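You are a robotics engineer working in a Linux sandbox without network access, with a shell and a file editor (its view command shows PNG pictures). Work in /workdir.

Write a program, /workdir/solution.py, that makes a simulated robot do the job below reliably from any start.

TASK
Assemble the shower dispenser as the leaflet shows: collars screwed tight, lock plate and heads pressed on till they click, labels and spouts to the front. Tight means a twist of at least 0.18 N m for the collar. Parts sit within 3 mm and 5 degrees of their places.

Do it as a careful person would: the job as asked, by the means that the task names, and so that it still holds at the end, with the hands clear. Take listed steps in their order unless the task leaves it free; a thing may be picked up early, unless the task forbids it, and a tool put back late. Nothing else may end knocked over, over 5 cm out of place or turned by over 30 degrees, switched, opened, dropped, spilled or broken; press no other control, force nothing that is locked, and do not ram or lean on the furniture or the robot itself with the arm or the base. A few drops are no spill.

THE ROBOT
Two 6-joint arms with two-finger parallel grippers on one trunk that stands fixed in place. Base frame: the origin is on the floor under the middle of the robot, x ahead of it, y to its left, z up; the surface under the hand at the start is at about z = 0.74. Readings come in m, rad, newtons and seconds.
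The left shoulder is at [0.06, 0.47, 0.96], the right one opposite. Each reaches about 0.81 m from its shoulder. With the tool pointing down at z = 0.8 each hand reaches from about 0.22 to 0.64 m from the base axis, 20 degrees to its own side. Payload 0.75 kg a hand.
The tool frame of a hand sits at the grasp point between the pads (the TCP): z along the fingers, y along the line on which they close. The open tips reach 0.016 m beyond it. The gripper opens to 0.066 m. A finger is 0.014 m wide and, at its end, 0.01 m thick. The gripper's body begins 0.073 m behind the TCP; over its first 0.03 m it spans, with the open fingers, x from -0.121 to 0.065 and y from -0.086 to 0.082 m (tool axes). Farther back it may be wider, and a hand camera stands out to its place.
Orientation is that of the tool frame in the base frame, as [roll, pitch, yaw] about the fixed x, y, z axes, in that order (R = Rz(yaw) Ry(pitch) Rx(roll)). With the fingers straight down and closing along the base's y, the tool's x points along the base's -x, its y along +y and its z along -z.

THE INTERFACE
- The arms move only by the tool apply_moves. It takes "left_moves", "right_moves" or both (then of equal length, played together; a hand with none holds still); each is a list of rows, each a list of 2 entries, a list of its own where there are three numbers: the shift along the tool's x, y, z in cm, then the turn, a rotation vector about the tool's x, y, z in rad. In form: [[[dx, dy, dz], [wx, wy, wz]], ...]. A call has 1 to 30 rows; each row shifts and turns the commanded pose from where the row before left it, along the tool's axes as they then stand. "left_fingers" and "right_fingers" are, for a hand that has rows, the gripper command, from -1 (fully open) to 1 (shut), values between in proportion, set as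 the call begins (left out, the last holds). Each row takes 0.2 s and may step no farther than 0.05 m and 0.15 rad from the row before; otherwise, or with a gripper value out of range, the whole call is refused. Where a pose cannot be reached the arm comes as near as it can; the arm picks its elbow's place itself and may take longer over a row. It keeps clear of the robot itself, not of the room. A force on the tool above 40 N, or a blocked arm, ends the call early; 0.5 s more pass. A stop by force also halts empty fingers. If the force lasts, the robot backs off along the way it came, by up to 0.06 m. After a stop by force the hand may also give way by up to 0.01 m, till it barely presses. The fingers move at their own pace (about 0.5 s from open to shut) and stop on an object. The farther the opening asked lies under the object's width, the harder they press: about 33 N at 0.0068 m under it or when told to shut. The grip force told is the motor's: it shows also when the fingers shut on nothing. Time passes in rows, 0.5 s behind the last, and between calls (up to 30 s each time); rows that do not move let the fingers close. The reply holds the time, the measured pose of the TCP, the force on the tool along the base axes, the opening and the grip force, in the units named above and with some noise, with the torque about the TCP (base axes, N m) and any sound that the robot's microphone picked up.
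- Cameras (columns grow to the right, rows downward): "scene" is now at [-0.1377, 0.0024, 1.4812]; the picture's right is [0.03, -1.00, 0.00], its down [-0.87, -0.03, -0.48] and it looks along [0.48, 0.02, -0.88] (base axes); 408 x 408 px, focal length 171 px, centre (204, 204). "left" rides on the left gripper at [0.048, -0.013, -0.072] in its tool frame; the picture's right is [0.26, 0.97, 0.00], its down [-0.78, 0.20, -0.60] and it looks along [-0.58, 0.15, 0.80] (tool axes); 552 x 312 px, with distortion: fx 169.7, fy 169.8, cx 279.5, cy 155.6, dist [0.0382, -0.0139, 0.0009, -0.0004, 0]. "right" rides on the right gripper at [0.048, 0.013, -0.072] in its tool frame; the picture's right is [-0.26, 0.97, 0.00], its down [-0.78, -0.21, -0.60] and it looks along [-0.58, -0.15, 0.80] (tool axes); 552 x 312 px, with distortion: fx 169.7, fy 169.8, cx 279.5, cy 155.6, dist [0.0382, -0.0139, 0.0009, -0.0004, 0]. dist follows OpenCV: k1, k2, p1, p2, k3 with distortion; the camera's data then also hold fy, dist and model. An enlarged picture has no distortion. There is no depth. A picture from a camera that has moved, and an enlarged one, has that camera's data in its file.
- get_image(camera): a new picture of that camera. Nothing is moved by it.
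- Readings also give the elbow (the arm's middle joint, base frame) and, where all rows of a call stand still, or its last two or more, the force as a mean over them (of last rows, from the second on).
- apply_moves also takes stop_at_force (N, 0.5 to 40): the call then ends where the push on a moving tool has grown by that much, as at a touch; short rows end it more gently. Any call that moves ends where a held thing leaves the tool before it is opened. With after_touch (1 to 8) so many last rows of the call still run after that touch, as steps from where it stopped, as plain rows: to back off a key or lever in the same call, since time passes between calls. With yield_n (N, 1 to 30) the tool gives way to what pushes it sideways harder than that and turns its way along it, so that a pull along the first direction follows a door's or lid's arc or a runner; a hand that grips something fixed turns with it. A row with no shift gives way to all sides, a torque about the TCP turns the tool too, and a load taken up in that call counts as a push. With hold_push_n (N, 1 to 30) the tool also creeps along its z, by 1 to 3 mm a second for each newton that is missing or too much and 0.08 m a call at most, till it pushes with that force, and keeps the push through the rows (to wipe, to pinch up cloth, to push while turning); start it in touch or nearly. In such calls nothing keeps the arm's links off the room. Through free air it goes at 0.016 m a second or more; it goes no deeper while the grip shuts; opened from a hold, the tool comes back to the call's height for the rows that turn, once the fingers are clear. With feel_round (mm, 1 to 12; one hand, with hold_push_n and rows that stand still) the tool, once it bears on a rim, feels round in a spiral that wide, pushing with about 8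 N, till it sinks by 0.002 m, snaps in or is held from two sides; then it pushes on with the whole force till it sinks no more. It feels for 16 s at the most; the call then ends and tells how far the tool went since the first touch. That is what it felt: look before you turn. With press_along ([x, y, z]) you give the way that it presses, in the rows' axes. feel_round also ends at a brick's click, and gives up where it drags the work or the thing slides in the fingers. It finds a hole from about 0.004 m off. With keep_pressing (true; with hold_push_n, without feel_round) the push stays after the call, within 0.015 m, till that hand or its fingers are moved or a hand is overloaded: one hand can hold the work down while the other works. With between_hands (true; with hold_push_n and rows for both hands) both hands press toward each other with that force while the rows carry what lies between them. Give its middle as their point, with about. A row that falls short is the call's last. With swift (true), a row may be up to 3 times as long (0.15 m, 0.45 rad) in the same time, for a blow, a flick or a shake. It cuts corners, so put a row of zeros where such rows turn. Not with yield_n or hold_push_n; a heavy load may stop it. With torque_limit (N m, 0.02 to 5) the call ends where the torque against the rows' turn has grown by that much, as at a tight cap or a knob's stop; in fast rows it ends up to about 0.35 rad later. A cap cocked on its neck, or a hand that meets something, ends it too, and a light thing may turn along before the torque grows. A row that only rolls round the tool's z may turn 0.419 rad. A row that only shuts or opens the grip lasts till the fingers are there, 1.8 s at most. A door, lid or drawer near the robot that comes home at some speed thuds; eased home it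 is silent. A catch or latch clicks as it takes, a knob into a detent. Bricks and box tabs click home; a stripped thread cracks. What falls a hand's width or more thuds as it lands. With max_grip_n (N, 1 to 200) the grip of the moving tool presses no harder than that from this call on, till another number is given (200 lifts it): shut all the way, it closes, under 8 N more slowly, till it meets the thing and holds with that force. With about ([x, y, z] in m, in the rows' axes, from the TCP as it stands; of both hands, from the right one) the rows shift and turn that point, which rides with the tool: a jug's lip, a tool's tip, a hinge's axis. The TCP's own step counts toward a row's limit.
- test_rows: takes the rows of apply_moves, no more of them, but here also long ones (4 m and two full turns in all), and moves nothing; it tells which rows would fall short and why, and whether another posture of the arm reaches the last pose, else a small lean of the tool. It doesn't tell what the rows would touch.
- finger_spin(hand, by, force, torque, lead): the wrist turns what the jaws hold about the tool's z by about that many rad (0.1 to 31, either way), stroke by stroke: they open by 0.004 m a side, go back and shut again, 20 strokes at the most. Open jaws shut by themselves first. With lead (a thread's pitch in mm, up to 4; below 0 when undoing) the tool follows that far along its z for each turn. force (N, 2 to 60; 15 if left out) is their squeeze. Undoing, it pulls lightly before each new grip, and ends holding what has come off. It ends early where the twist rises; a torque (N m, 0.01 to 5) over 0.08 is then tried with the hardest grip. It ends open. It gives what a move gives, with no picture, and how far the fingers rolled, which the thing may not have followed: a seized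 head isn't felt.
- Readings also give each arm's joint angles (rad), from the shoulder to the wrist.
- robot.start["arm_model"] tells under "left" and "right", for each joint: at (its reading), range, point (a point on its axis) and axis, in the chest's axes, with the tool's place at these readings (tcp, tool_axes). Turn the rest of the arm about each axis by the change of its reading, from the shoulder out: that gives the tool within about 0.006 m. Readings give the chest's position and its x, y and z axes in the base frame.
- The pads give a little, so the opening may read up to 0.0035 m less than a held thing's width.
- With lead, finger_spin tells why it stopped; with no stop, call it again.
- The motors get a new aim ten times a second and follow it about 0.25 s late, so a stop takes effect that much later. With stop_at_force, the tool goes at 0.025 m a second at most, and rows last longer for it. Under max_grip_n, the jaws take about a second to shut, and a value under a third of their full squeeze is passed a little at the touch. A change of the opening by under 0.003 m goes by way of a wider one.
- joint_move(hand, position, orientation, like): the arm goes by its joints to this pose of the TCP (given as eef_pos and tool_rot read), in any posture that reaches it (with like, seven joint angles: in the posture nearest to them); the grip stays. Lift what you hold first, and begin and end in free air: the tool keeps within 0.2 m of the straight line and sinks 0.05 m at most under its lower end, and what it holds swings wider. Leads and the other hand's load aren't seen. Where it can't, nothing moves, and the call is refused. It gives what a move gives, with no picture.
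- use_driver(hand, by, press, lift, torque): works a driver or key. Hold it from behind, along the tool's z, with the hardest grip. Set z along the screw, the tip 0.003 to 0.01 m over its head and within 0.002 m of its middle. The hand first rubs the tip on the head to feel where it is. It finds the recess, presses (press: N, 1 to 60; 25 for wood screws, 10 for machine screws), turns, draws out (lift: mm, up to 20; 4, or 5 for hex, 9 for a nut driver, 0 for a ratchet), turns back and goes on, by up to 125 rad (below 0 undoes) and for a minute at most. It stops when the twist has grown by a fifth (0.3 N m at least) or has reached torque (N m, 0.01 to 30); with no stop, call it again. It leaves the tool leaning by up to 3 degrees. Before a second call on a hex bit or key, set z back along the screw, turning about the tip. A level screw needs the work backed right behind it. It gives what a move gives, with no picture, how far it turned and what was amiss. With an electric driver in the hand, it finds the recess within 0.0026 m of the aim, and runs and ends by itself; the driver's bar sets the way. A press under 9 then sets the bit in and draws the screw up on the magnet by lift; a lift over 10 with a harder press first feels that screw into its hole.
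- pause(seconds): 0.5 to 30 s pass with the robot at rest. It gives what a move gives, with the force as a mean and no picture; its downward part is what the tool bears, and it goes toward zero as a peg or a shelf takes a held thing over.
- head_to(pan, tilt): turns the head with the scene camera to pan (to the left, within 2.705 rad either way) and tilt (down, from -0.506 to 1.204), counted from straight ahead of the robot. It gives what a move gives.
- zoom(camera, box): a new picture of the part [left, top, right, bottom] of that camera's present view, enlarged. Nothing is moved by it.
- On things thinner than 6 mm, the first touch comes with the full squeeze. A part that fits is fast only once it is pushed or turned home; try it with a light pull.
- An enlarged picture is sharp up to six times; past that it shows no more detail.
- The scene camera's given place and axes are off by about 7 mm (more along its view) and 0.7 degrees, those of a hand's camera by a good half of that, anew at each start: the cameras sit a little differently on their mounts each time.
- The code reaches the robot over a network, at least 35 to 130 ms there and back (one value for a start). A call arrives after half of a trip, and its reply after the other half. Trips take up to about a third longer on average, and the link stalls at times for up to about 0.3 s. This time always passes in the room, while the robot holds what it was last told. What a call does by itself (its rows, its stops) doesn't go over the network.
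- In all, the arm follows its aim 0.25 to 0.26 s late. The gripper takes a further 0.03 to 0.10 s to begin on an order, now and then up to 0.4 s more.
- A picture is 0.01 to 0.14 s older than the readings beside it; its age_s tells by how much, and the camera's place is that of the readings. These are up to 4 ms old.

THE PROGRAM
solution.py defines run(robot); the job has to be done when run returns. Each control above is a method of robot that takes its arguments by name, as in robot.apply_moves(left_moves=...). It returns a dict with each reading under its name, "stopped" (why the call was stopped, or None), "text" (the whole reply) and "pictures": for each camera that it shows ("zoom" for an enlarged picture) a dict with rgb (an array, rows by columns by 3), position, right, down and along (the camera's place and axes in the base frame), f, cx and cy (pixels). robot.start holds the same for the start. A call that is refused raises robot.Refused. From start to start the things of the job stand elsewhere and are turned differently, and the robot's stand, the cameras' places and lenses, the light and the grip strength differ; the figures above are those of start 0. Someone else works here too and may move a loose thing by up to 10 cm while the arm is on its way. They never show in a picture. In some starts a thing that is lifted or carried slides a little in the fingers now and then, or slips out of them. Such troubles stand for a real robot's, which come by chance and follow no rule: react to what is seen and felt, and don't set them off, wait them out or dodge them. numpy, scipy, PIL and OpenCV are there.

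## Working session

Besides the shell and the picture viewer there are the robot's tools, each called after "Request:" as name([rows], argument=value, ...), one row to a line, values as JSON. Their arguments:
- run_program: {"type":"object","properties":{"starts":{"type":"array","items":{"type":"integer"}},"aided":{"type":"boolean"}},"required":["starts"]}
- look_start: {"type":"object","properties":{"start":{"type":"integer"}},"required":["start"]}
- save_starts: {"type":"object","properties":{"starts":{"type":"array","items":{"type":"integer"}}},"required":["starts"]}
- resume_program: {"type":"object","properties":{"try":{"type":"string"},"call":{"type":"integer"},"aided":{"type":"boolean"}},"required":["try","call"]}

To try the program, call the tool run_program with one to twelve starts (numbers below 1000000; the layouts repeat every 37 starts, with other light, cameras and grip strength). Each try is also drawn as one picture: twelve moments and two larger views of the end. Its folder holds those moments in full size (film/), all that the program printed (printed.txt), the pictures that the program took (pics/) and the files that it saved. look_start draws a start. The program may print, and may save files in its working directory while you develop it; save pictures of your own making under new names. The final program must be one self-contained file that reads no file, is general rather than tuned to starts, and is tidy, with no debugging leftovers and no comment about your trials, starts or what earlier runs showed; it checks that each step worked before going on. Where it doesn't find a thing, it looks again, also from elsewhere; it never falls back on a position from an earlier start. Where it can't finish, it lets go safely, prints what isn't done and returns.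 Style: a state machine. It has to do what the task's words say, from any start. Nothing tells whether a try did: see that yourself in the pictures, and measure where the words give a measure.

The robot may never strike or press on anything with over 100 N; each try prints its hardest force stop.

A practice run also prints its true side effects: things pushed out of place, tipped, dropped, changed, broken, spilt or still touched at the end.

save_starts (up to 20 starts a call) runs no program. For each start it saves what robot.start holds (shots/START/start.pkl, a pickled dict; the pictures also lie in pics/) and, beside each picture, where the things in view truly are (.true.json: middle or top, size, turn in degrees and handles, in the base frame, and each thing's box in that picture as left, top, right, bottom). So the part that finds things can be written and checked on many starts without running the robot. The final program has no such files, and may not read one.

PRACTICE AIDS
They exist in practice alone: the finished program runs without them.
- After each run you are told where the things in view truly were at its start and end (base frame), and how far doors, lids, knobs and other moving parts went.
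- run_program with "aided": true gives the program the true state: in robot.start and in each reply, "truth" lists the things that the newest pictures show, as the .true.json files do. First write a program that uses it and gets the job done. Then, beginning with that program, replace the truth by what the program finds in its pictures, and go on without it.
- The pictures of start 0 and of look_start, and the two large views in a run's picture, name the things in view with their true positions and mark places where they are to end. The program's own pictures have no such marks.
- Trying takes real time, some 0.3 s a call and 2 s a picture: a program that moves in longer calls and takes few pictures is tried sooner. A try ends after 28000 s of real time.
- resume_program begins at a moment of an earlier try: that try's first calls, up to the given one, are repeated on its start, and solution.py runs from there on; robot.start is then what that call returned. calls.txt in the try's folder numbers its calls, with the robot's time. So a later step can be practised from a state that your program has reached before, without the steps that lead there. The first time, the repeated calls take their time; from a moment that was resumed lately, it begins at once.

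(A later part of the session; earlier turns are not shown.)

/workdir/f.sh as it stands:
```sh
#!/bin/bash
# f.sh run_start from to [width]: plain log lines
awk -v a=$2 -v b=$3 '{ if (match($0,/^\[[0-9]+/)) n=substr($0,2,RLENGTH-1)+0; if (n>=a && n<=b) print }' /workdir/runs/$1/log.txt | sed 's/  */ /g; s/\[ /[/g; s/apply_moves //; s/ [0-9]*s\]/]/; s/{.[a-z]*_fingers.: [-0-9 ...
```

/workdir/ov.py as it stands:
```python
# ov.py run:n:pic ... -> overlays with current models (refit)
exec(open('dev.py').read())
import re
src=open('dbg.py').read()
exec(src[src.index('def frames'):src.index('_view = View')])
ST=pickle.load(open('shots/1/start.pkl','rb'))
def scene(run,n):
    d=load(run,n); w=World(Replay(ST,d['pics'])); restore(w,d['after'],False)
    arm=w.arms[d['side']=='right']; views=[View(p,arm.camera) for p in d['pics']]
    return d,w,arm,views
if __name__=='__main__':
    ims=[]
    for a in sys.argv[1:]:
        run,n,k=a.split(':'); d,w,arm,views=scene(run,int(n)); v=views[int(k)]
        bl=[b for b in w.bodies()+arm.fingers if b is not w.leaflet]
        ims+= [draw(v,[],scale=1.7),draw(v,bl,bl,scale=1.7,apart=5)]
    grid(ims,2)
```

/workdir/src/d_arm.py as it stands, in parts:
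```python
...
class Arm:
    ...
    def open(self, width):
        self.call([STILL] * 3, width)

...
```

```bash
cd /workdir && ./f.sh 027_start8 200 250 230; echo ======; ./f.sh 027_start24 248 400 210 | grep -v "^\[[0-9]*\] [lr] [0-9]* F" 
```

```text
[200] l 6 F [1.4 -3.8 -5.9] M 0.02 w 44.8 g 0 
[200] glide True [-0.1 0.4 35. 0. 0. 0. ] -> [-0. 1. 1. 0.2 0.3 0. ]
[200] MISFIT collar on the orange bottle True [0.2 0.1 0.2]
[200] STATE take 
[200] MOVE cost 0.37 right head head on the pump in the orange bottle from [158.9 -335. 34.6] z [0.2 0. -1. ] x [1. 0. 0.2] to [-3. -65. 155.7] z [0.3 0. -0.9] x [0.9 0. 0.3] w 24.0
[201] l 30 F [4.4 3.8 4. ] M -0.01 w 44.8 g 0 
[202] l 1 F [3.9 4.2 4. ] M -0.04 w 44.8 g 0 
[203] r 29 F [1.5 1.3 4.4] M -0.04 w 40.8 g 0 
[205] LOOK 28 right tool [150.6 -343.5 66.2] moved [2.1 -0.8 -2.3 -0.3 0.3 -0. ] board 0.90 226 br [0.1 -0.4 0.1]
[205] head cr 0.79 c[145.4 -334.5 21.3] yaw 1.3 lean 3.6 TRUE c[146. -335. 22.] yaw 0.0 tilt 0 err [-0.6 0.5 -0.7] 
[206] r 1 F [12.5 6.5 -5.2] M -0.09 w 40.8 g 0 
[207] r 1 F [-10.1 -6.2 1.4] M -0.10 w 40.8 g 0 
[207] settle True [-3. 6.8 9.5 0.9 -4.8 -0.9] -> [-0.7 1. 0.7 0.1 0.1 0.3]
[208] r 5 F [-10. -5.1 4. ] M -0.09 w 40.8 g 0 
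[208] glide True [6.2 2.5 -29.5 0.1 0.1 0.3] -> [0.2 0.4 -1.1 0.3 -0.2 -0.4]
[210] LOOK 29 right tool [155. -334.7 46.3] moved [0.7 0.9 -0.3 -0.1 0. 0.1] board 0.88 166 br [0.1 -0.4 0.1]
[210] head cr 0.72 c[145.5 -334.8 21.7] yaw 0.7 lean 1.2 TRUE c[146. -335. 22.] yaw 0.0 tilt 0 err [-0.5 0.2 -0.3] 
[211] r 1 F [12.8 6.7 -6.2] M -0.05 w 40.8 g 0 
[211] settle True [-0.8 -0.8 0.2 -0.1 -2.7 -1.1] -> [-0. -0.3 1. -0.3 0.1 0.2]
[212] r 3 F [-10.6 -5.4 3.8] M -0.00 w 40.8 g 0 
[212] glide True [3.1 0.4 -12.6 -0.3 0.1 0.2] -> [-2.3 0. -1. 0.3 0.1 -0. ]
[213] r 1 F [12.8 7.4 -7.2] M 0.06 w 40.8 g 0 
[214] r 1 F [1.8 -0.2 -7.3] M -0.06 w 40.8 g 0 
[215] r 1 F [1. 0.4 -7.6] M 0.08 w 40.8 g 0 
[216] r 1 F [1.7 0. 3.4] M 0.07 w 40.8 g 0 
[216] settle False [-2.3 0. -1. 0.3 0.1 -0. ] -> [-0.1 -1.2 -0.3 -0.3 0.1 -0.2]
[217] r 4 {'max_grip_n': 200, 'right_fingers': 1.0} F [2.2 1.2 5.5] M 0.11 w 22.9 g 30 
[218] r 5 F [1.3 -0.2 -8. ] M -0.02 w 23.0 g 30 
[218] glide True [0. 0. 30. 0. 0. 0.] -> [1.2 -2. 0.2 -0.1 0. -0.2]
[218] STATE carry head
[219] r 17 F [-10.4 -19.9 -3.8] M -0.02 w 23.0 g 30 
[221] LOOK 30 right tool [-3.3 -64.6 196.6] moved [0.7 -1.6 2.7 0.1 -0.4 -0.7] board 0.70 536 br [-0.5 -0.3 0.2]
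[221] head cr 0.82 c[-13.7 -64.6 187.2] yaw -1.3 lean 4.4 TRUE c[-13. -65. 186.] yaw -2.0 tilt 2 err [-0.7 0.4 1.2] inhand [-2.6 0.5 19.1 16.8 -1.9 -54.7]
[221] pump cr 0.08 c[1.2 -65.2 86.1] yaw 59.6 lean 0.4 TRUE c[0. -65. 86.] yaw 60.0 tilt 0 err [1.2 -0.2 0.1] 
[222] r 1 F [12.6 20.3 1.5] M -0.02 w 23.0 g 30 
[223] r 1 F [-9.2 -17.8 -4.4] M 0.01 w 23.0 g 30 
[224] r 1 F [-5.1 -11.7 -0.2] M 0.01 w 23.0 g 30 
[224] settle True [0.4 0. -1.7 2.5 3.6 1.6] -> [0.8 -0.3 -0.6 0.3 -0.2 -0.1]
[226] LOOK 31 right tool [-1.8 -65.5 195.9] moved [0.6 -0.3 0.2 0. -0. -0. ] board 0.70 541 br [-0.1 -0.5 0. ]
[226] head cr 0.76 c[-12.8 -65.4 187.3] yaw 0.2 lean 0.9 TRUE c[-12. -65. 186.] yaw 0.0 tilt 3 err [-0.8 -0.4 1.3] inhand [-2.5 0.7 19. 16.8 -2.6 -54.7]
[226] pump cr 0.21 c[1.8 -65.4 86.1] yaw 59.3 lean 0.5 TRUE c[0. -65. 86.] yaw 60.0 tilt 0 err [1.8 -0.4 0.1] 
[227] r 5 F [12.9 22.4 0.3] M -0.02 w 23.0 g 30 
[227] glide True [0.8 -0.3 -25.9 0.9 -0.1 -0.2] -> [-0.1 0.4 2.3 0. 0.2 0.1]
[229] LOOK 32 right tool [-0.6 -66. 167.9] moved [0.3 0.3 0.2 0.1 -0.1 -0. ] board 0.72 512 br [-0. -0.7 0. ]
[229] head cr 0.83 c[-11.5 -65.6 159.2] yaw -0.5 lean 0.4 TRUE c[-11. -65. 158.] yaw 0.0 tilt 3 err [-0.5 -0.6 1.2] inhand [-2.5 0.7 19. 16.7 -2.8 -54.7]
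[229] pump cr 0.00 c[1.7 -65.7 86.1] yaw 59.4 lean 0.6 TRUE c[0. -65. 86.] yaw 60.0 tilt 0 err [1.7 -0.7 0.1] 
[230] r 1 F [11.7 21.9 -0.4] M -0.01 w 23.0 g 30 
[230] settle True [-0.6 -0.2 2. 0.2 0.4 0.5] -> [-0.3 0.1 -0.8 -0. 0.2 0.1]
[230] STATE put_in head
[231] r 3 F [-4. -6.8 3.5] M 0.02 w 23.0 g 30 
[231] glide True [-0.2 0.1 -8. -0. 0.2 0.1] -> [-0.2 -1.1 -1.8 -0.2 -0.2 -0. ]
[232] r 1 F [10.5 20.6 1.9] M 0.01 w 23.0 g 30 
[232] glide True [-0.2 -1.1 -6. -0.2 -0.2 -0. ] -> [-0.1 -1.4 -4.9 -0.5 0.1 -0.1]
[233] BRACKET [1. -1. 0.] 0.0
[233] r 3 F [-0.5 -1.5 8.6] M 0.05 w 22.9 g 30 
[233] glide True [-0.1 -1.4 -8. -0.5 0.1 -0.1] -> [-0.1 -2. -6.5 -0.7 0. -0.2]
[234] r 3 F [2.6 4.4 -7.6] M 0.02 w 23.0 g 30 
[234] glide True [-0.1 -2. 7.9 -0.7 0. -0.2] -> [0.6 -0.8 1.8 0.1 -0.2 -0.3]
[236] LOOK 33 right tool [-1.8 -65.4 168.4] moved [-0.1 0.1 0.2 0.1 -0.1 0.1] board 0.73 522 br [-0.1 -0.8 -0. ]
[236] head cr 0.81 c[-12.8 -65.2 159.8] yaw 0.2 lean 0.3 TRUE c[-12. -65. 159.] yaw 0.0 tilt 4 err [-0.8 -0.2 0.8] inhand [-2.5 0.8 19. 16.8 -3. -54.7]
[236] pump cr 0.06 c[1.6 -65.9 86. ] yaw 58.6 lean 0.7 TRUE c[0. -65. 92.] yaw 60.0 tilt 1 err [1.6 -0.9 -6. ] 
[237] r 1 F [12.4 23. -0.6] M 0.03 w 23.0 g 30 
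[238] r 1 F [4. 7.4 2.4] M 0.03 w 23.0 g 30 
[239] r 1 F [-2.9 -4. -1.3] M 0.02 w 23.0 g 30 
[240] r 1 F [13.3 24.2 -1. ] M -0.00 w 23.0 g 30 
[240] settle True [0.8 -1. 1.5 0.2 -0.2 -0.2] -> [-0.1 -0.4 -0.1 -0.1 0. -0.1]
[241] BRACKET [0. -1. 0.] 0.0
[241] r 3 F [1.6 2.4 2.7] M 0.03 w 23.0 g 30 
[241] glide True [-0.1 -0.4 -8. -0.1 0. -0.1] -> [-0.1 -0.8 -2.2 -0.4 0. -0.2]
[242] BRACKET [1. -1. 0.] 0.0
[242] r 1 F [2.4 4.3 6.8] M -0.04 w 23.0 g 30 
[242] glide True [-0.1 -0.8 -6. -0.4 0. -0.2] -> [-0.3 -1.6 -4. -0.6 0.2 -0.3]
[243] BRACKET [1. 0. 0.] 0.0
[243] r 3 F [4.4 8.3 11.3] M 0.02 w 22.9 g 30 
[243] glide True [-0.3 -1.6 -8. -0.6 0.2 -0.3] -> [-0.5 -2.7 -6.4 -0.7 0.6 -0.3]
[245] LOOK 34 right tool [-0.6 -63.6 161.4] moved [-0. 0.1 0.9 0. -0. -0. ] board 0.71 505 br [-0.1 -0.9 -0. ]
[245] head cr 0.85 c[-11.5 -63.4 152.7] yaw 0.3 lean 0.8 TRUE c[-11. -63. 152.] yaw 1.0 tilt 3 err [-0.5 -0.4 0.7] inhand [-2.5 0.9 18.9 17. -3. -54.6]
[245] pump cr 0.03 c[2.2 -66. 85.9] yaw 58.2 lean 1.1 TRUE c[2. -63. 86.] yaw 60.0 tilt 1 err [0.2 -3. -0.1] 
[246] r 3 F [7.4 10.4 -4. ] M 0.01 w 23.0 g 30 
[246] glide True [0.5 -2.8 8.4 -0.7 0.4 -0.3] -> [0. -1.6 -4. -0.4 -0.1 0.3]
[248] LOOK 35 right tool [-0.3 -64.6 173.8] moved [-0.2 0.2 0.1 0.1 -0.1 0. ] board 0.69 529 br [-0.2 -1.2 0. ]
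[248] head cr 0.86 c[-11.2 -64.2 165.3] yaw -0.5 lean 0.4 TRUE c[-10. -64. 165.] yaw 0.0 tilt 4 err [-1.2 -0.2 0.3] inhand [-2.5 0.9 18.9 17.1 -3. -54.6]
[248] pump cr 0.06 c[1.8 -65.2 86. ] yaw 58.4 lean 0.8 TRUE c[2. -64. 99.] yaw 60.0 tilt 1 err [-0.2 -1.2 -13. ] 
[249] r 1 F [11. 17.6 -0.3] M -0.07 w 23.0 g 30 
[250] r 1 F [-6.9 -13.7 -1.4] M -0.03 w 23.0 g 30 
[250] settle True [-0.7 -0.6 -4. -0.4 -0. 0.5] -> [-0.4 -0.1 1.2 -0. 0.2 0.2]
======
[248] RELOCATED head [-0.9 -0.1 0.4 1.4 -13.5 0.8]
[248] LOOK 34 right tool [64.6 -183.8 66.3] moved [-0. 0.1 0.3 0. -0. 0. ] board 0.85 140 br [0.3 -0.6 -0.1]
[248] head cr 0.73 c[47. -178.3 11. ] yaw -18.9 lean 18.6 TRUE c[51. -180. 8.] yaw -17.0 tilt 21 err [-4. 1.7 3. ] 
[248] STATE take 
[248] MOVE cost 0.34 left head head on the pump in the blue bottle from [57.1 -183.1 26.6] z [0.2 0.1 -1. ] x [-0.9 0.3 -0.1] to [1.7 -0.2 156. ] z [-0.2 0. -1. ] x [-1. 0. 0.2] w 24.0
[253] RELOCATED head [0.6 0.3 -0.5 -0. -1.2 2.3]
[253] LOOK 35 left tool [48.2 -182.1 59.9] moved [-4. -0.9 0.1 0.4 -0.3 0.3] board 0.79 240 br [0.6 -1.4 -0.3]
[253] head cr 0.85 c[47.9 -179.4 6.9] yaw -16.6 lean 22.2 TRUE c[51. -180. 8.] yaw -17.0 tilt 21 err [-3.1 0.6 -1.1] 
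[254] settle True [2. -4.9 7.5 -0.5 -3.6 2.9] -> [-0.6 -0.7 1.7 0. -0. -0.5]
[255] glide True [4.2 1.3 -28.8 0. -0. -0.5] -> [-1.5 -1.5 0.1 -0.2 0.1 -0. ]
[257] LOOK 36 left tool [55.9 -183.3 36.3] moved [-0.8 0.2 -0.5 -0.1 -0. -0. ] board 0.75 206 br [0.4 -1.4 -0.2]
[257] head cr 0.44 c[48.1 -179.3 6.8] yaw -17.1 lean 22.5 TRUE c[51. -180. 8.] yaw -17.0 tilt 21 err [-2.9 0.7 -1.2] 
[259] LOOK 37 left tool [55.9 -182.9 35. ] moved [-0. 0.4 -1.3 0.1 0.1 0. ] board 0.79 202 br [0.4 -1.6 -0.2]
[259] head cr 0.68 c[48.1 -180.6 6.7] yaw -19.7 lean 27.6 TRUE c[51. -180. 8.] yaw -17.0 tilt 21 err [-2.9 -0.6 -1.3] 
[260] settle True [-2.4 -1.9 2.9 -7.9 -5. -5.7] -> [0.8 0.4 1.1 0.1 0.1 0.3]
[261] glide True [3. 1.3 -12.7 0.1 0.1 0.3] -> [-0.2 -0.2 -1.7 0. 0.1 -0.1]
[262] settle True [-0.2 -0.2 -1.7 0. 0.1 -0.1] -> [-0.4 0.1 0.7 -0.1 -0. -0.1]
[263] l 4 {'max_grip_n': 200, 'left_fingers': 1.0} F [-4.3 6. 2.8] M -0.02 w 24.0 g 28 
[264] glide True [0. 0. 30. 0. 0. 0.] -> [0.4 -1.2 2.7 -0.1 -0.1 -0.1]
[264] STATE carry head
[267] LOOK 38 left tool [-1. -1. 199.7] moved [-3.4 0.8 0.3 -0. 0. -0.3] board 0.65 528 br [0.5 -0.8 0. ]
[267] head cr 0.69 c[-15.9 -0.7 189.3] yaw -1.5 lean 3.1 TRUE c[-14. -2. 191.] yaw 2.0 tilt 14 err [-1.9 1.3 -1.7] inhand [-2.4 0.1 21.3 6.9 0.2 -56.9]
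[267] pump cr 0.03 c[-0.6 -0.3 86. ] yaw -0.6 lean 0.6 TRUE c[2. 0. 86.] yaw -1.0 tilt 0 err [-2.6 -0.3 -0. ] 
[268] settle True [1.3 1.2 -2.4 1. -2.9 1.5] -> [-0.1 0.1 -0.3 0.3 -0.4 -0. ]
[270] LOOK 39 left tool [-1. 0.5 197.9] moved [-0.4 0.7 0.2 0. -0. -0.1] board 0.79 522 br [0.3 -0.4 0.1]
[270] head cr 0.66 c[-15.5 0.6 187.1] yaw 0.2 lean 1.9 TRUE c[-13. -1. 188.] yaw 3.0 tilt 12 err [-2.5 1.6 -0.9] inhand [-2. 0. 21.4 5.5 0.6 -57. ]
[270] pump cr 0.03 c[-0.1 0.2 85.9] yaw -0.6 lean 0.5 TRUE c[2. 0. 86.] yaw -1.0 tilt 0 err [-2.1 0.2 -0.1] 
[271] settle True [1.5 0.1 -0.5 0.6 -1.8 -0.1] -> [-0.3 -0.8 0.6 -0.3 0.2 -0.2]
[272] glide True [-0.2 -0.7 -24.4 -0.3 0.2 -0.2] -> [-0.8 0.6 -1.6 0.2 0.3 0.3]
[274] RELOCATED head [-1.2 -0.2 -1. 0.1 -6.9 1.6]
[274] LOOK 40 left tool [-0.4 -0.2 173.7] moved [-1. 0.1 -0.3 0. 0.1 -0.2] board 0.81 557 br [0.4 -0.2 0. ]
[274] head cr 0.74 c[-14.6 0.5 161.6] yaw -2.3 lean 9.2 TRUE c[-12. -2. 164.] yaw 2.0 tilt 11 err [-2.6 2.5 -2.4] inhand [-3.1 -0.2 19.7 14.3 1.2 -55.5]
[274] pump cr 0.03 c[-0.2 0.2 85.9] yaw -0.6 lean 0.4 TRUE c[2. 0. 86.] yaw -1.0 tilt 0 err [-2.2 0.2 -0.1] 
[278] settle True [-1.3 0.7 -2.8 0.6 9.2 2.3] -> [0.2 0.4 0.5 -0. 0.1 0.1]
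[280] LOOK 41 left tool [1.4 0.2 170.2] moved [0.1 0.2 -0.1 0.1 0.1 -0.2] board 0.80 503 br [0.6 -0.1 -0. ]
[280] head cr 0.77 c[-14.6 0.5 160.6] yaw -0.6 lean 0.4 TRUE c[-12. -1. 163.] yaw 6.0 tilt 15 err [-2.6 1.5 -2.4] inhand [-3.2 -0.3 19.5 14.7 1.1 -55.4]
[280] pump cr 0.00 c[0.1 0.2 86. ] yaw -0.8 lean 0.3 TRUE c[2. 0. 86.] yaw -1.0 tilt 0 err [-1.9 0.2 -0. ] 
[280] STATE put_in head
[281] glide True [0.4 0.1 -8. -0.2 0.3 0.6] -> [0.2 0.5 -4.8 0.6 0.1 0.1]
[282] glide True [0.2 0.5 -8. 0.6 0.1 0.1] -> [-0.8 1.3 -6.3 1.1 0.5 -0.1]
[283] glide True [-0.8 1.3 5.4 1.1 0.5 -0.1] -> [1.4 -2.4 2.3 -0.2 -0.4 -0.1]
[285] RELOCATED head [0.7 0.4 -1.3 -1.3 -0.6 -1.6]
[285] LOOK 42 left tool [0.4 3. 168.7] moved [-0. 0.2 0.3 -0. 0. -0. ] board 0.76 504 br [0.6 0.1 0. ]
[285] head cr 0.80 c[-15.9 2.8 161.6] yaw 1.4 lean 3.4 TRUE c[-13. 1. 163.] yaw 6.0 tilt 12 err [-2.9 1.8 -1.4] inhand [-2.6 0.4 17. 16.5 -1.8 -54.8]
[285] pump cr 0.04 c[-0.6 -0.3 85.8] yaw -0.7 lean 0.4 TRUE c[2. 0. 86.] yaw -1.0 tilt 0 err [-2.6 -0.3 -0.2] 
[287] settle True [0.7 -3.9 -0.8 -3.1 1.3 -1.4] -> [0.2 0.2 -0.2 0.1 -0.1 0.1]
[289] LOOK 43 left tool [1.3 0.7 168.1] moved [-0.2 0.9 0.1 -0.1 0.2 0. ] board 0.79 507 br [0.7 0.2 -0. ]
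[289] head cr 0.80 c[-15.4 0.5 161.7] yaw 0.0 lean 0.7 TRUE c[-13. -1. 162.] yaw 5.0 tilt 15 err [-2.4 1.5 -0.3] inhand [-2.4 0.5 16.9 16.1 -2.2 -54.9]
[289] pump cr 0.00 c[-0.6 -0. 85.7] yaw -0.7 lean 0.5 TRUE c[2. 0. 86.] yaw -1.0 tilt 0 err [-2.6 -0. -0.3] 
[291] settle True [0.4 -0.6 -0.5 -0.3 -0.6 -0.1] -> [-0.1 0.5 -1.1 0.1 0.1 0.1]
[292] glide True [-0.1 0.5 -8. 0.1 0.1 0.1] -> [-0. 1.1 -5.4 0.8 0.3 -0.4]
[293] glide True [-0. 1.1 -8. 0.8 0.3 -0.4] -> [-0.7 1.6 -7.9 1.2 0.4 -0.4]
[294] glide True [-0.7 1.6 1.6 1.2 0.4 -0.4] -> [-0.3 -0.4 0.5 -0. -0.2 -0.2]
[296] LOOK 44 left tool [1.6 0.4 167. ] moved [-0.2 -0.2 -0.2 0. -0. 0.1] board 0.78 510 br [0.8 0.1 -0. ]
[296] head cr 0.81 c[-15. 0.1 160.5] yaw 0.5 lean 0.5 TRUE c[-13. -2. 161.] yaw 5.0 tilt 14 err [-2. 2.1 -0.5] inhand [-2.3 0.5 16.8 16. -2.4 -55. ]
[296] pump cr 0.00 c[-0.3 -0. 85.7] yaw -0.7 lean 0.6 TRUE c[2. 0. 86.] yaw -1.0 tilt 0 err [-2.3 -0. -0.3] 
[297] glide True [-0.3 0. -8. -0.3 -0.3 -0.5] -> [-1.4 1.3 -6.5 0.6 0.4 -0.3]
[298] glide True [-1.4 1.3 -8. 0.6 0.4 -0.3] -> [-2.3 1.5 -7.9 1.1 0.7 -0.1]
[299] glide True [-1.9 1.1 2.1 1.1 0.7 -0.1] -> [0.8 -0.6 -0.4 0.2 -0.1 0.2]
[301] LOOK 45 left tool [0.8 0.9 168.1] moved [-0.1 0.2 0.3 0.1 -0. -0. ] board 0.76 508 br [0.8 0. -0. ]
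[301] head cr 0.81 c[-15.8 0.6 161.8] yaw 0.0 lean 0.2 TRUE c[-13. -1. 162.] yaw 5.0 tilt 14 err [-2.8 1.6 -0.2] inhand [-2.2 0.6 16.7 15.8 -2.6 -55. ]
[301] pump cr 0.00 c[-0.5 -0.3 85.6] yaw -0.8 lean 0.7 TRUE c[2. 0. 86.] yaw -1.0 tilt 0 err [-2.5 -0.3 -0.4] 
[307] settle True [0.9 -2.1 -0.9 -0.1 -0.2 -0. ] -> [0. -0.4 0.3 -0.1 -0.2 -0.1]
[309] LOOK 46 left tool [1.6 -0.7 166.8] moved [-0. 0.2 -0.1 0. 0.1 0.1] board 0.78 515 br [0.9 -0. -0. ]
[309] head cr 0.81 c[-15.1 -1. 160.6] yaw 0.2 lean 0.3 TRUE c[-13. -3. 161.] yaw 5.0 tilt 14 err [-2.1 2. -0.4] inhand [-2.1 0.6 16.6 15.8 -2.7 -55. ]
[309] pump cr 0.00 c[-0.2 -0.2 85.6] yaw -0.9 lean 0.7 TRUE c[2. 0. 86.] yaw -1.0 tilt 0 err [-2.2 -0.2 -0.4] 
[310] glide True [0.2 -0.4 -8. -0.2 -0.3 -0.3] -> [-0.6 2.7 -6.7 0.8 -0. -0.4]
[311] glide True [-0.6 2.7 -8. 0.8 -0. -0.4] -> [-1.6 1.6 -7.2 0.8 0.2 -0.4]
[312] glide True [-1.7 2.6 2.4 0.8 0.2 -0.4] -> [0.3 -1.8 0.4 -0.1 -0.2 -0. ]
[314] RELOCATED head [0.4 0.1 -0.6 0.1 0.1 -1.6]
[314] LOOK 47 left tool [1.4 1.9 166.5] moved [-0. 0.2 -0.2 0. 0. 0.1] board 0.78 515 br [0.9 0.1 -0. ]
[314] head cr 0.82 c[-15.7 1.1 161.5] yaw 2.3 lean 1.4 TRUE c[-13. 0. 161.] yaw 5.0 tilt 10 err [-2.7 1.1 0.5] inhand [-1.3 0.7 15.7 15.3 -3.7 -55.1]
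[314] pump cr 0.00 c[0. -0.2 85.5] yaw -1.1 lean 0.7 TRUE c[3. 0. 86.] yaw -1.0 tilt 0 err [-3. -0.2 -0.5] 
[315] settle True [1.8 -1.4 -0.6 -1.2 -0.7 -2.3] -> [0. 0.5 -1.1 0. 0. -0.1]
[317] LOOK 48 left tool [2.8 0.3 167. ] moved [-0.2 0.2 -0.1 -0. -0.2 0. ] board 0.76 527 br [0.6 0.3 -0. ]
[317] head cr 0.81 c[-14.2 0. 161.6] yaw 0.2 lean 0.2 TRUE c[-11. -2. 161.] yaw 3.0 tilt 10 err [-3.2 2. 0.6] inhand [-1.3 0.6 15.8 15.2 -3.5 -55.1]
[317] pump cr 0.00 c[-0.2 -0.1 85.5] yaw -1.2 lean 0.6 TRUE c[3. 0. 86.] yaw -1.0 tilt 0 err [-3.2 -0.1 -0.5] 
[318] glide True [0. 0.5 -8. 0.2 0.1 -0.2] -> [-1.1 1.7 -5.1 0.8 0.5 -0.2]
[319] glide True [-1.1 1.7 -8. 0.8 0.5 -0.2] -> [-2.1 2.3 -7.7 1.2 0.7 -0.2]
[320] glide True [-2.7 1.5 2.2 1.2 0.7 -0.2] -> [-1.1 0.8 -0.3 -0. 0.1 0.2]
[322] LOOK 49 left tool [3.4 -0.4 166.8] moved [0.2 0.3 0.4 -0.1 0.1 0.1] board 0.77 522 br [0.8 0.3 -0. ]
[322] head cr 0.85 c[-13.6 -0.6 161.4] yaw -0.1 lean 0.2 TRUE c[-11. -3. 161.] yaw 3.0 tilt 9 err [-2.6 2.4 0.4] inhand [-1.4 0.6 15.8 15.2 -3.4 -55.1]
[322] pump cr 0.00 c[-0.2 -0.1 85.4] yaw -0.9 lean 0.7 TRUE c[2. 0. 86.] yaw -1.0 tilt 0 err [-2.2 -0.1 -0.6] 
[330] settle False [-2.3 0.3 -0.8 0.2 0. 0. ] -> [-0. -0.3 1.1 0.3 0. 0.1]
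[332] LOOK 50 left tool [1.2 0.3 165.1] moved [0. 0.1 0.3 -0. 0. 0.1] board 0.80 520 br [0.8 0.3 -0.1]
[332] head cr 0.82 c[-15.8 0.1 159.8] yaw -0.0 lean 0.4 TRUE c[-13. -2. 159.] yaw 3.0 tilt 10 err [-2.8 2.1 0.8] inhand [-1.4 0.6 15.8 15.2 -3.2 -55.1]
[332] pump cr 0.00 c[-0.2 -0. 85.4] yaw -0.8 lean 0.7 TRUE c[3. 0. 86.] yaw 0.0 tilt 0 err [-3.2 -0. -0.6] 
[332] TROUBLE Trouble('the head does not go into its place')
[332] STATE recover head
[333] glide True [0. 0. 30. 0. 0. 0.] -> [1.3 -1.6 0.9 -0.4 0.1 -0.4]
[333] STATE survey head
[341] SURVEY
[341] True True green bottle cr 0.91 c[44.3 270.9 52.5] yaw 25.5 lean 0.7 TRUE c[44. 270. 53.] yaw 116.0 tilt 0 err [0.3 0.9 -0.5] [-6. 4. 0. 0.]
[341] True True orange bottle cr 0.84 c[224.3 312.6 52.6] yaw 7.5 lean 0.5 TRUE c[224. 312. 53.] yaw -84.0 tilt 0 err [0.3 0.6 -0.4] [0. -8. 0. 0.]
[341] True False pump cr 0.59 c[171.1 300.4 66. ] yaw -0.0 lean 1.3 TRUE c[171. 301. 66.] yaw 0.0 tilt 0 err [0.1 -0.6 0. ] 
[341] True False head cr 0.66 c[146.1 -214.3 22.4] yaw -1.4 lean 1.0 TRUE c[150. -214. 22.] yaw 0.0 tilt 0 err [-3.9 -0.3 0.4] 
[341] STATE carry head
[344] LOOK 51 left tool [3.2 5.5 184. ] moved [-0.3 0.3 0.1 -0.1 -0.1 0.1] board 0.79 506 br [0.6 -0.1 0. ]
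[344] head cr 0.76 c[-12.7 5.4 176.5] yaw 0.1 lean 3.7 TRUE c[-11. 4. 178.] yaw 3.0 tilt 9 err [-1.7 1.4 -1.5] inhand [-2.6 0.6 18.5 11.8 -2.2 -56. ]
[344] pump cr 0.10 c[-0.6 0.4 85.4] yaw -0.6 lean 0.6 TRUE c[2. 0. 86.] yaw 0.0 tilt 0 err [-2.6 0.4 -0.6] 
[345] settle True [-1.8 -5.1 10. -0.5 -3.7 -0.1] -> [-0.1 -0.1 1. 0. -0.1 -0.5]
[347] LOOK 52 left tool [0.5 1.1 192.9] moved [0.2 0.5 -0.1 -0. -0. 0. ] board 0.79 543 br [0.5 -0.2 0. ]
[347] head cr 0.74 c[-15. 0.7 184.8] yaw 0.5 lean 1.4 TRUE c[-13. -1. 186.] yaw 3.0 tilt 6 err [-2. 1.7 -1.2] inhand [-2.3 0.4 18.6 10.6 -1.8 -56.3]
[347] pump cr 0.03 c[-0.6 1. 85.4] yaw -0.5 lean 0.7 TRUE c[2. 0. 86.] yaw 0.0 tilt 0 err [-2.6 1. -0.6] 
[348] settle True [-0.1 0.3 1.2 0.4 -1.3 -0.5] -> [-1. -0.2 0.3 0.1 0. 0. ]
[349] glide True [-1. -0.2 -24.7 0.1 0. 0. ] -> [-0.8 0.2 -1.1 0.1 0.5 0.1]
[351] RELOCATED head [0.6 0. -1.9 -0.5 -3. -0.3]
[351] LOOK 53 left tool [0.6 1.5 170.2] moved [-0.1 0.4 -0. 0. 0. 0. ] board 0.80 545 br [0.5 -0. 0.1]
[351] head cr 0.72 c[-15.7 1.4 165.6] yaw 0.6 lean 10.7 TRUE c[-13. 0. 163.] yaw 2.0 tilt 4 err [-2.7 1.4 2.6] inhand [1.2 0.9 17.7 -0.4 -3.3 -57.2]
[351] pump cr 0.01 c[-0.4 0.5 85.4] yaw -0.3 lean 0.6 TRUE c[2. 0. 86.] yaw 0.0 tilt 0 err [-2.4 0.5 -0.6] 
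[355] settle True [2.8 -1.4 -2.5 -1.9 -10.5 -0.4] -> [0.1 -0.3 -0.8 -0.1 0.1 0.1]
[357] LOOK 54 left tool [-1.6 1.6 169.2] moved [-1.7 0.8 0.3 -0. 0.1 -0.2] board 0.82 588 br [0.3 0.2 0. ]
[357] head cr 0.67 c[-17.2 1.5 162.4] yaw 0.2 lean 2.9 TRUE c[-13. 0. 159.] yaw 1.0 tilt 8 err [-4.2 1.5 3.4] inhand [2.1 1. 17.6 -3.2 -4. -57.1]
[357] pump cr 0.13 c[-0.5 1.2 85.5] yaw -0.3 lean 0.5 TRUE c[2. 0. 86.] yaw 0.0 tilt 0 err [-2.5 1.2 -0.5] 
[365] settle False [2.8 -0.3 -1. -0.9 -2.8 -0.2] -> [-1.2 0.6 -0.3 0.2 0.3 -0.1]
[367] LOOK 55 left tool [0.5 1.4 168.5] moved [-0.9 0.4 -0.1 -0.1 0.1 -0.1] board 0.85 607 br [0.2 0.1 0. ]
[367] head cr 0.68 c[-14.9 1.1 161.3] yaw 0.4 lean 0.8 TRUE c[-11. -1. 158.] yaw 0.0 tilt 12 err [-3.9 2.1 3.3] inhand [2.4 0.9 17.5 -4.1 -3.8 -57. ]
[367] pump cr 0.20 c[-0.3 1.3 85.5] yaw -0.1 lean 0.5 TRUE c[171. 181. 66.] yaw 0.0 tilt 0 err [-171.3 -179.7 19.5] 
[367] STATE put_in head
[368] glide True [0.1 0.3 -8. 0.4 -0.7 -0.4] -> [-0.7 2.9 -4.7 0.6 0.3 0.3]
[369] glide True [-0.7 2.9 -8. 0.6 0.3 0.3] -> [-2.7 1.8 -6.3 0.9 0.7 0.1]
[370] glide True [-2.7 1.8 4.7 0.9 0.7 0.1] -> [2.1 -1.4 1.1 -0. -0.1 0.1]
[372] RELOCATED head [0. -0.2 0.7 1. 4.8 -0.3]
[372] LOOK 56 left tool [-1.8 3.3 167.5] moved [-0.3 0.1 0.4 -0. -0. -0. ] board 0.84 610 br [0.2 0. -0. ]
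[372] head cr 0.62 c[-16.2 3.1 161.9] yaw -0.6 lean 6.2 TRUE c[-13. 2. 161.] yaw 0.0 tilt 5 err [-3.2 1.1 0.9] inhand [2.6 0.6 17.1 -10. -2.5 -56.4]
[372] pump cr 0.14 c[-0.6 1.6 85.3] yaw -0.1 lean 0.8 TRUE c[2. -1. 86.] yaw 1.0 tilt 0 err [-2.6 2.6 -0.7] 
[375] settle True [2.3 -0.7 0.1 0.9 -6.1 0.5] -> [0.4 -0.1 0.4 0.3 -0.1 0.3]
[377] LOOK 57 left tool [-2.8 3. 167.3] moved [-1.1 0.6 0.1 0. 0.1 -0.2] board 0.84 622 br [0.1 0.1 -0. ]
[377] head cr 0.57 c[-16.4 2.9 160.4] yaw -0.5 lean 0.4 TRUE c[-13. 1. 159.] yaw 0.0 tilt 4 err [-3.4 1.9 1.4] inhand [2.6 0.6 17.1 -10.3 -2.7 -56.3]
[377] pump cr 0.12 c[-0.5 1.7 85.3] yaw -0.2 lean 0.9 TRUE c[2. -1. 86.] yaw 1.0 tilt 0 err [-2.5 2.7 -0.7] 
[379] settle True [1.6 -0.4 0.3 0. -0.4 0.5] -> [-0.1 -0.3 -0.4 0. -0.1 -0.2]
[380] glide True [-0.1 -0.3 -8. 0. -0.1 -0.2] -> [-0.5 1. -1.5 0.4 0.4 0.1]
[381] glide True [-0.5 1. -6. 0.4 0.4 0.1] -> [-0.7 2.1 -3.8 0.5 0.4 0.1]
[382] glide True [-0.7 2.1 -8. 0.5 0.4 0.1] -> [-0.8 2.6 -4.7 0.8 0.6 0.3]
[384] LOOK 58 left tool [-1.2 0.3 155.9] moved [-0.8 0.2 -0. 0. 0. -0.1] board 0.83 644 br [-0. 0. -0.]
[384] head cr 0.75 c[-14.7 0. 148.7] yaw -0.2 lean 1.0 TRUE c[-11. -1. 148.] yaw 0.0 tilt 5 err [-3.7 1. 0.7] inhand [2.5 0.6 17.2 -10.3 -2.6 -56.3]
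[384] pump cr 0.13 c[0.1 0.6 85.3] yaw -0.1 lean 0.1 TRUE c[3. -1. 86.] yaw 1.0 tilt 0 err [-2.9 1.6 -0.7] 
[385] press [-0.5 1.2 -2.2 0.4 0.2 0. ] F [-2.6 3.3 7.7] clicks 1
[388] glide True [-8.4 3. 44.1 0. 0. 0. ] -> [-0.5 -0.9 1.8 -0.4 -0.1 -0.1]
[390] LOOK 59 left tool [-9.9 5.1 196.5] moved [-0.7 0.4 0.3 0. 0.1 -0. ] board 0.80 619 br [0. -0.2 -0. ]
[390] head cr 0.83 c[-15.7 -0.1 147.8] yaw -0.6 lean 2.5 TRUE c[-11. -1. 146.] yaw 0.0 tilt 4 err [-4.7 0.9 1.8] 
[390] STATE finish head
[391] END real 1011 cpu 105
```

```bash
cd /workdir && python ov.py 027_start24:39:1 027_start24:41:1 027_start24:36:1 && python -c "
from PIL import Image; print(Image.open('v/a.png').size)"
```

```text
(1876, 1608)
```

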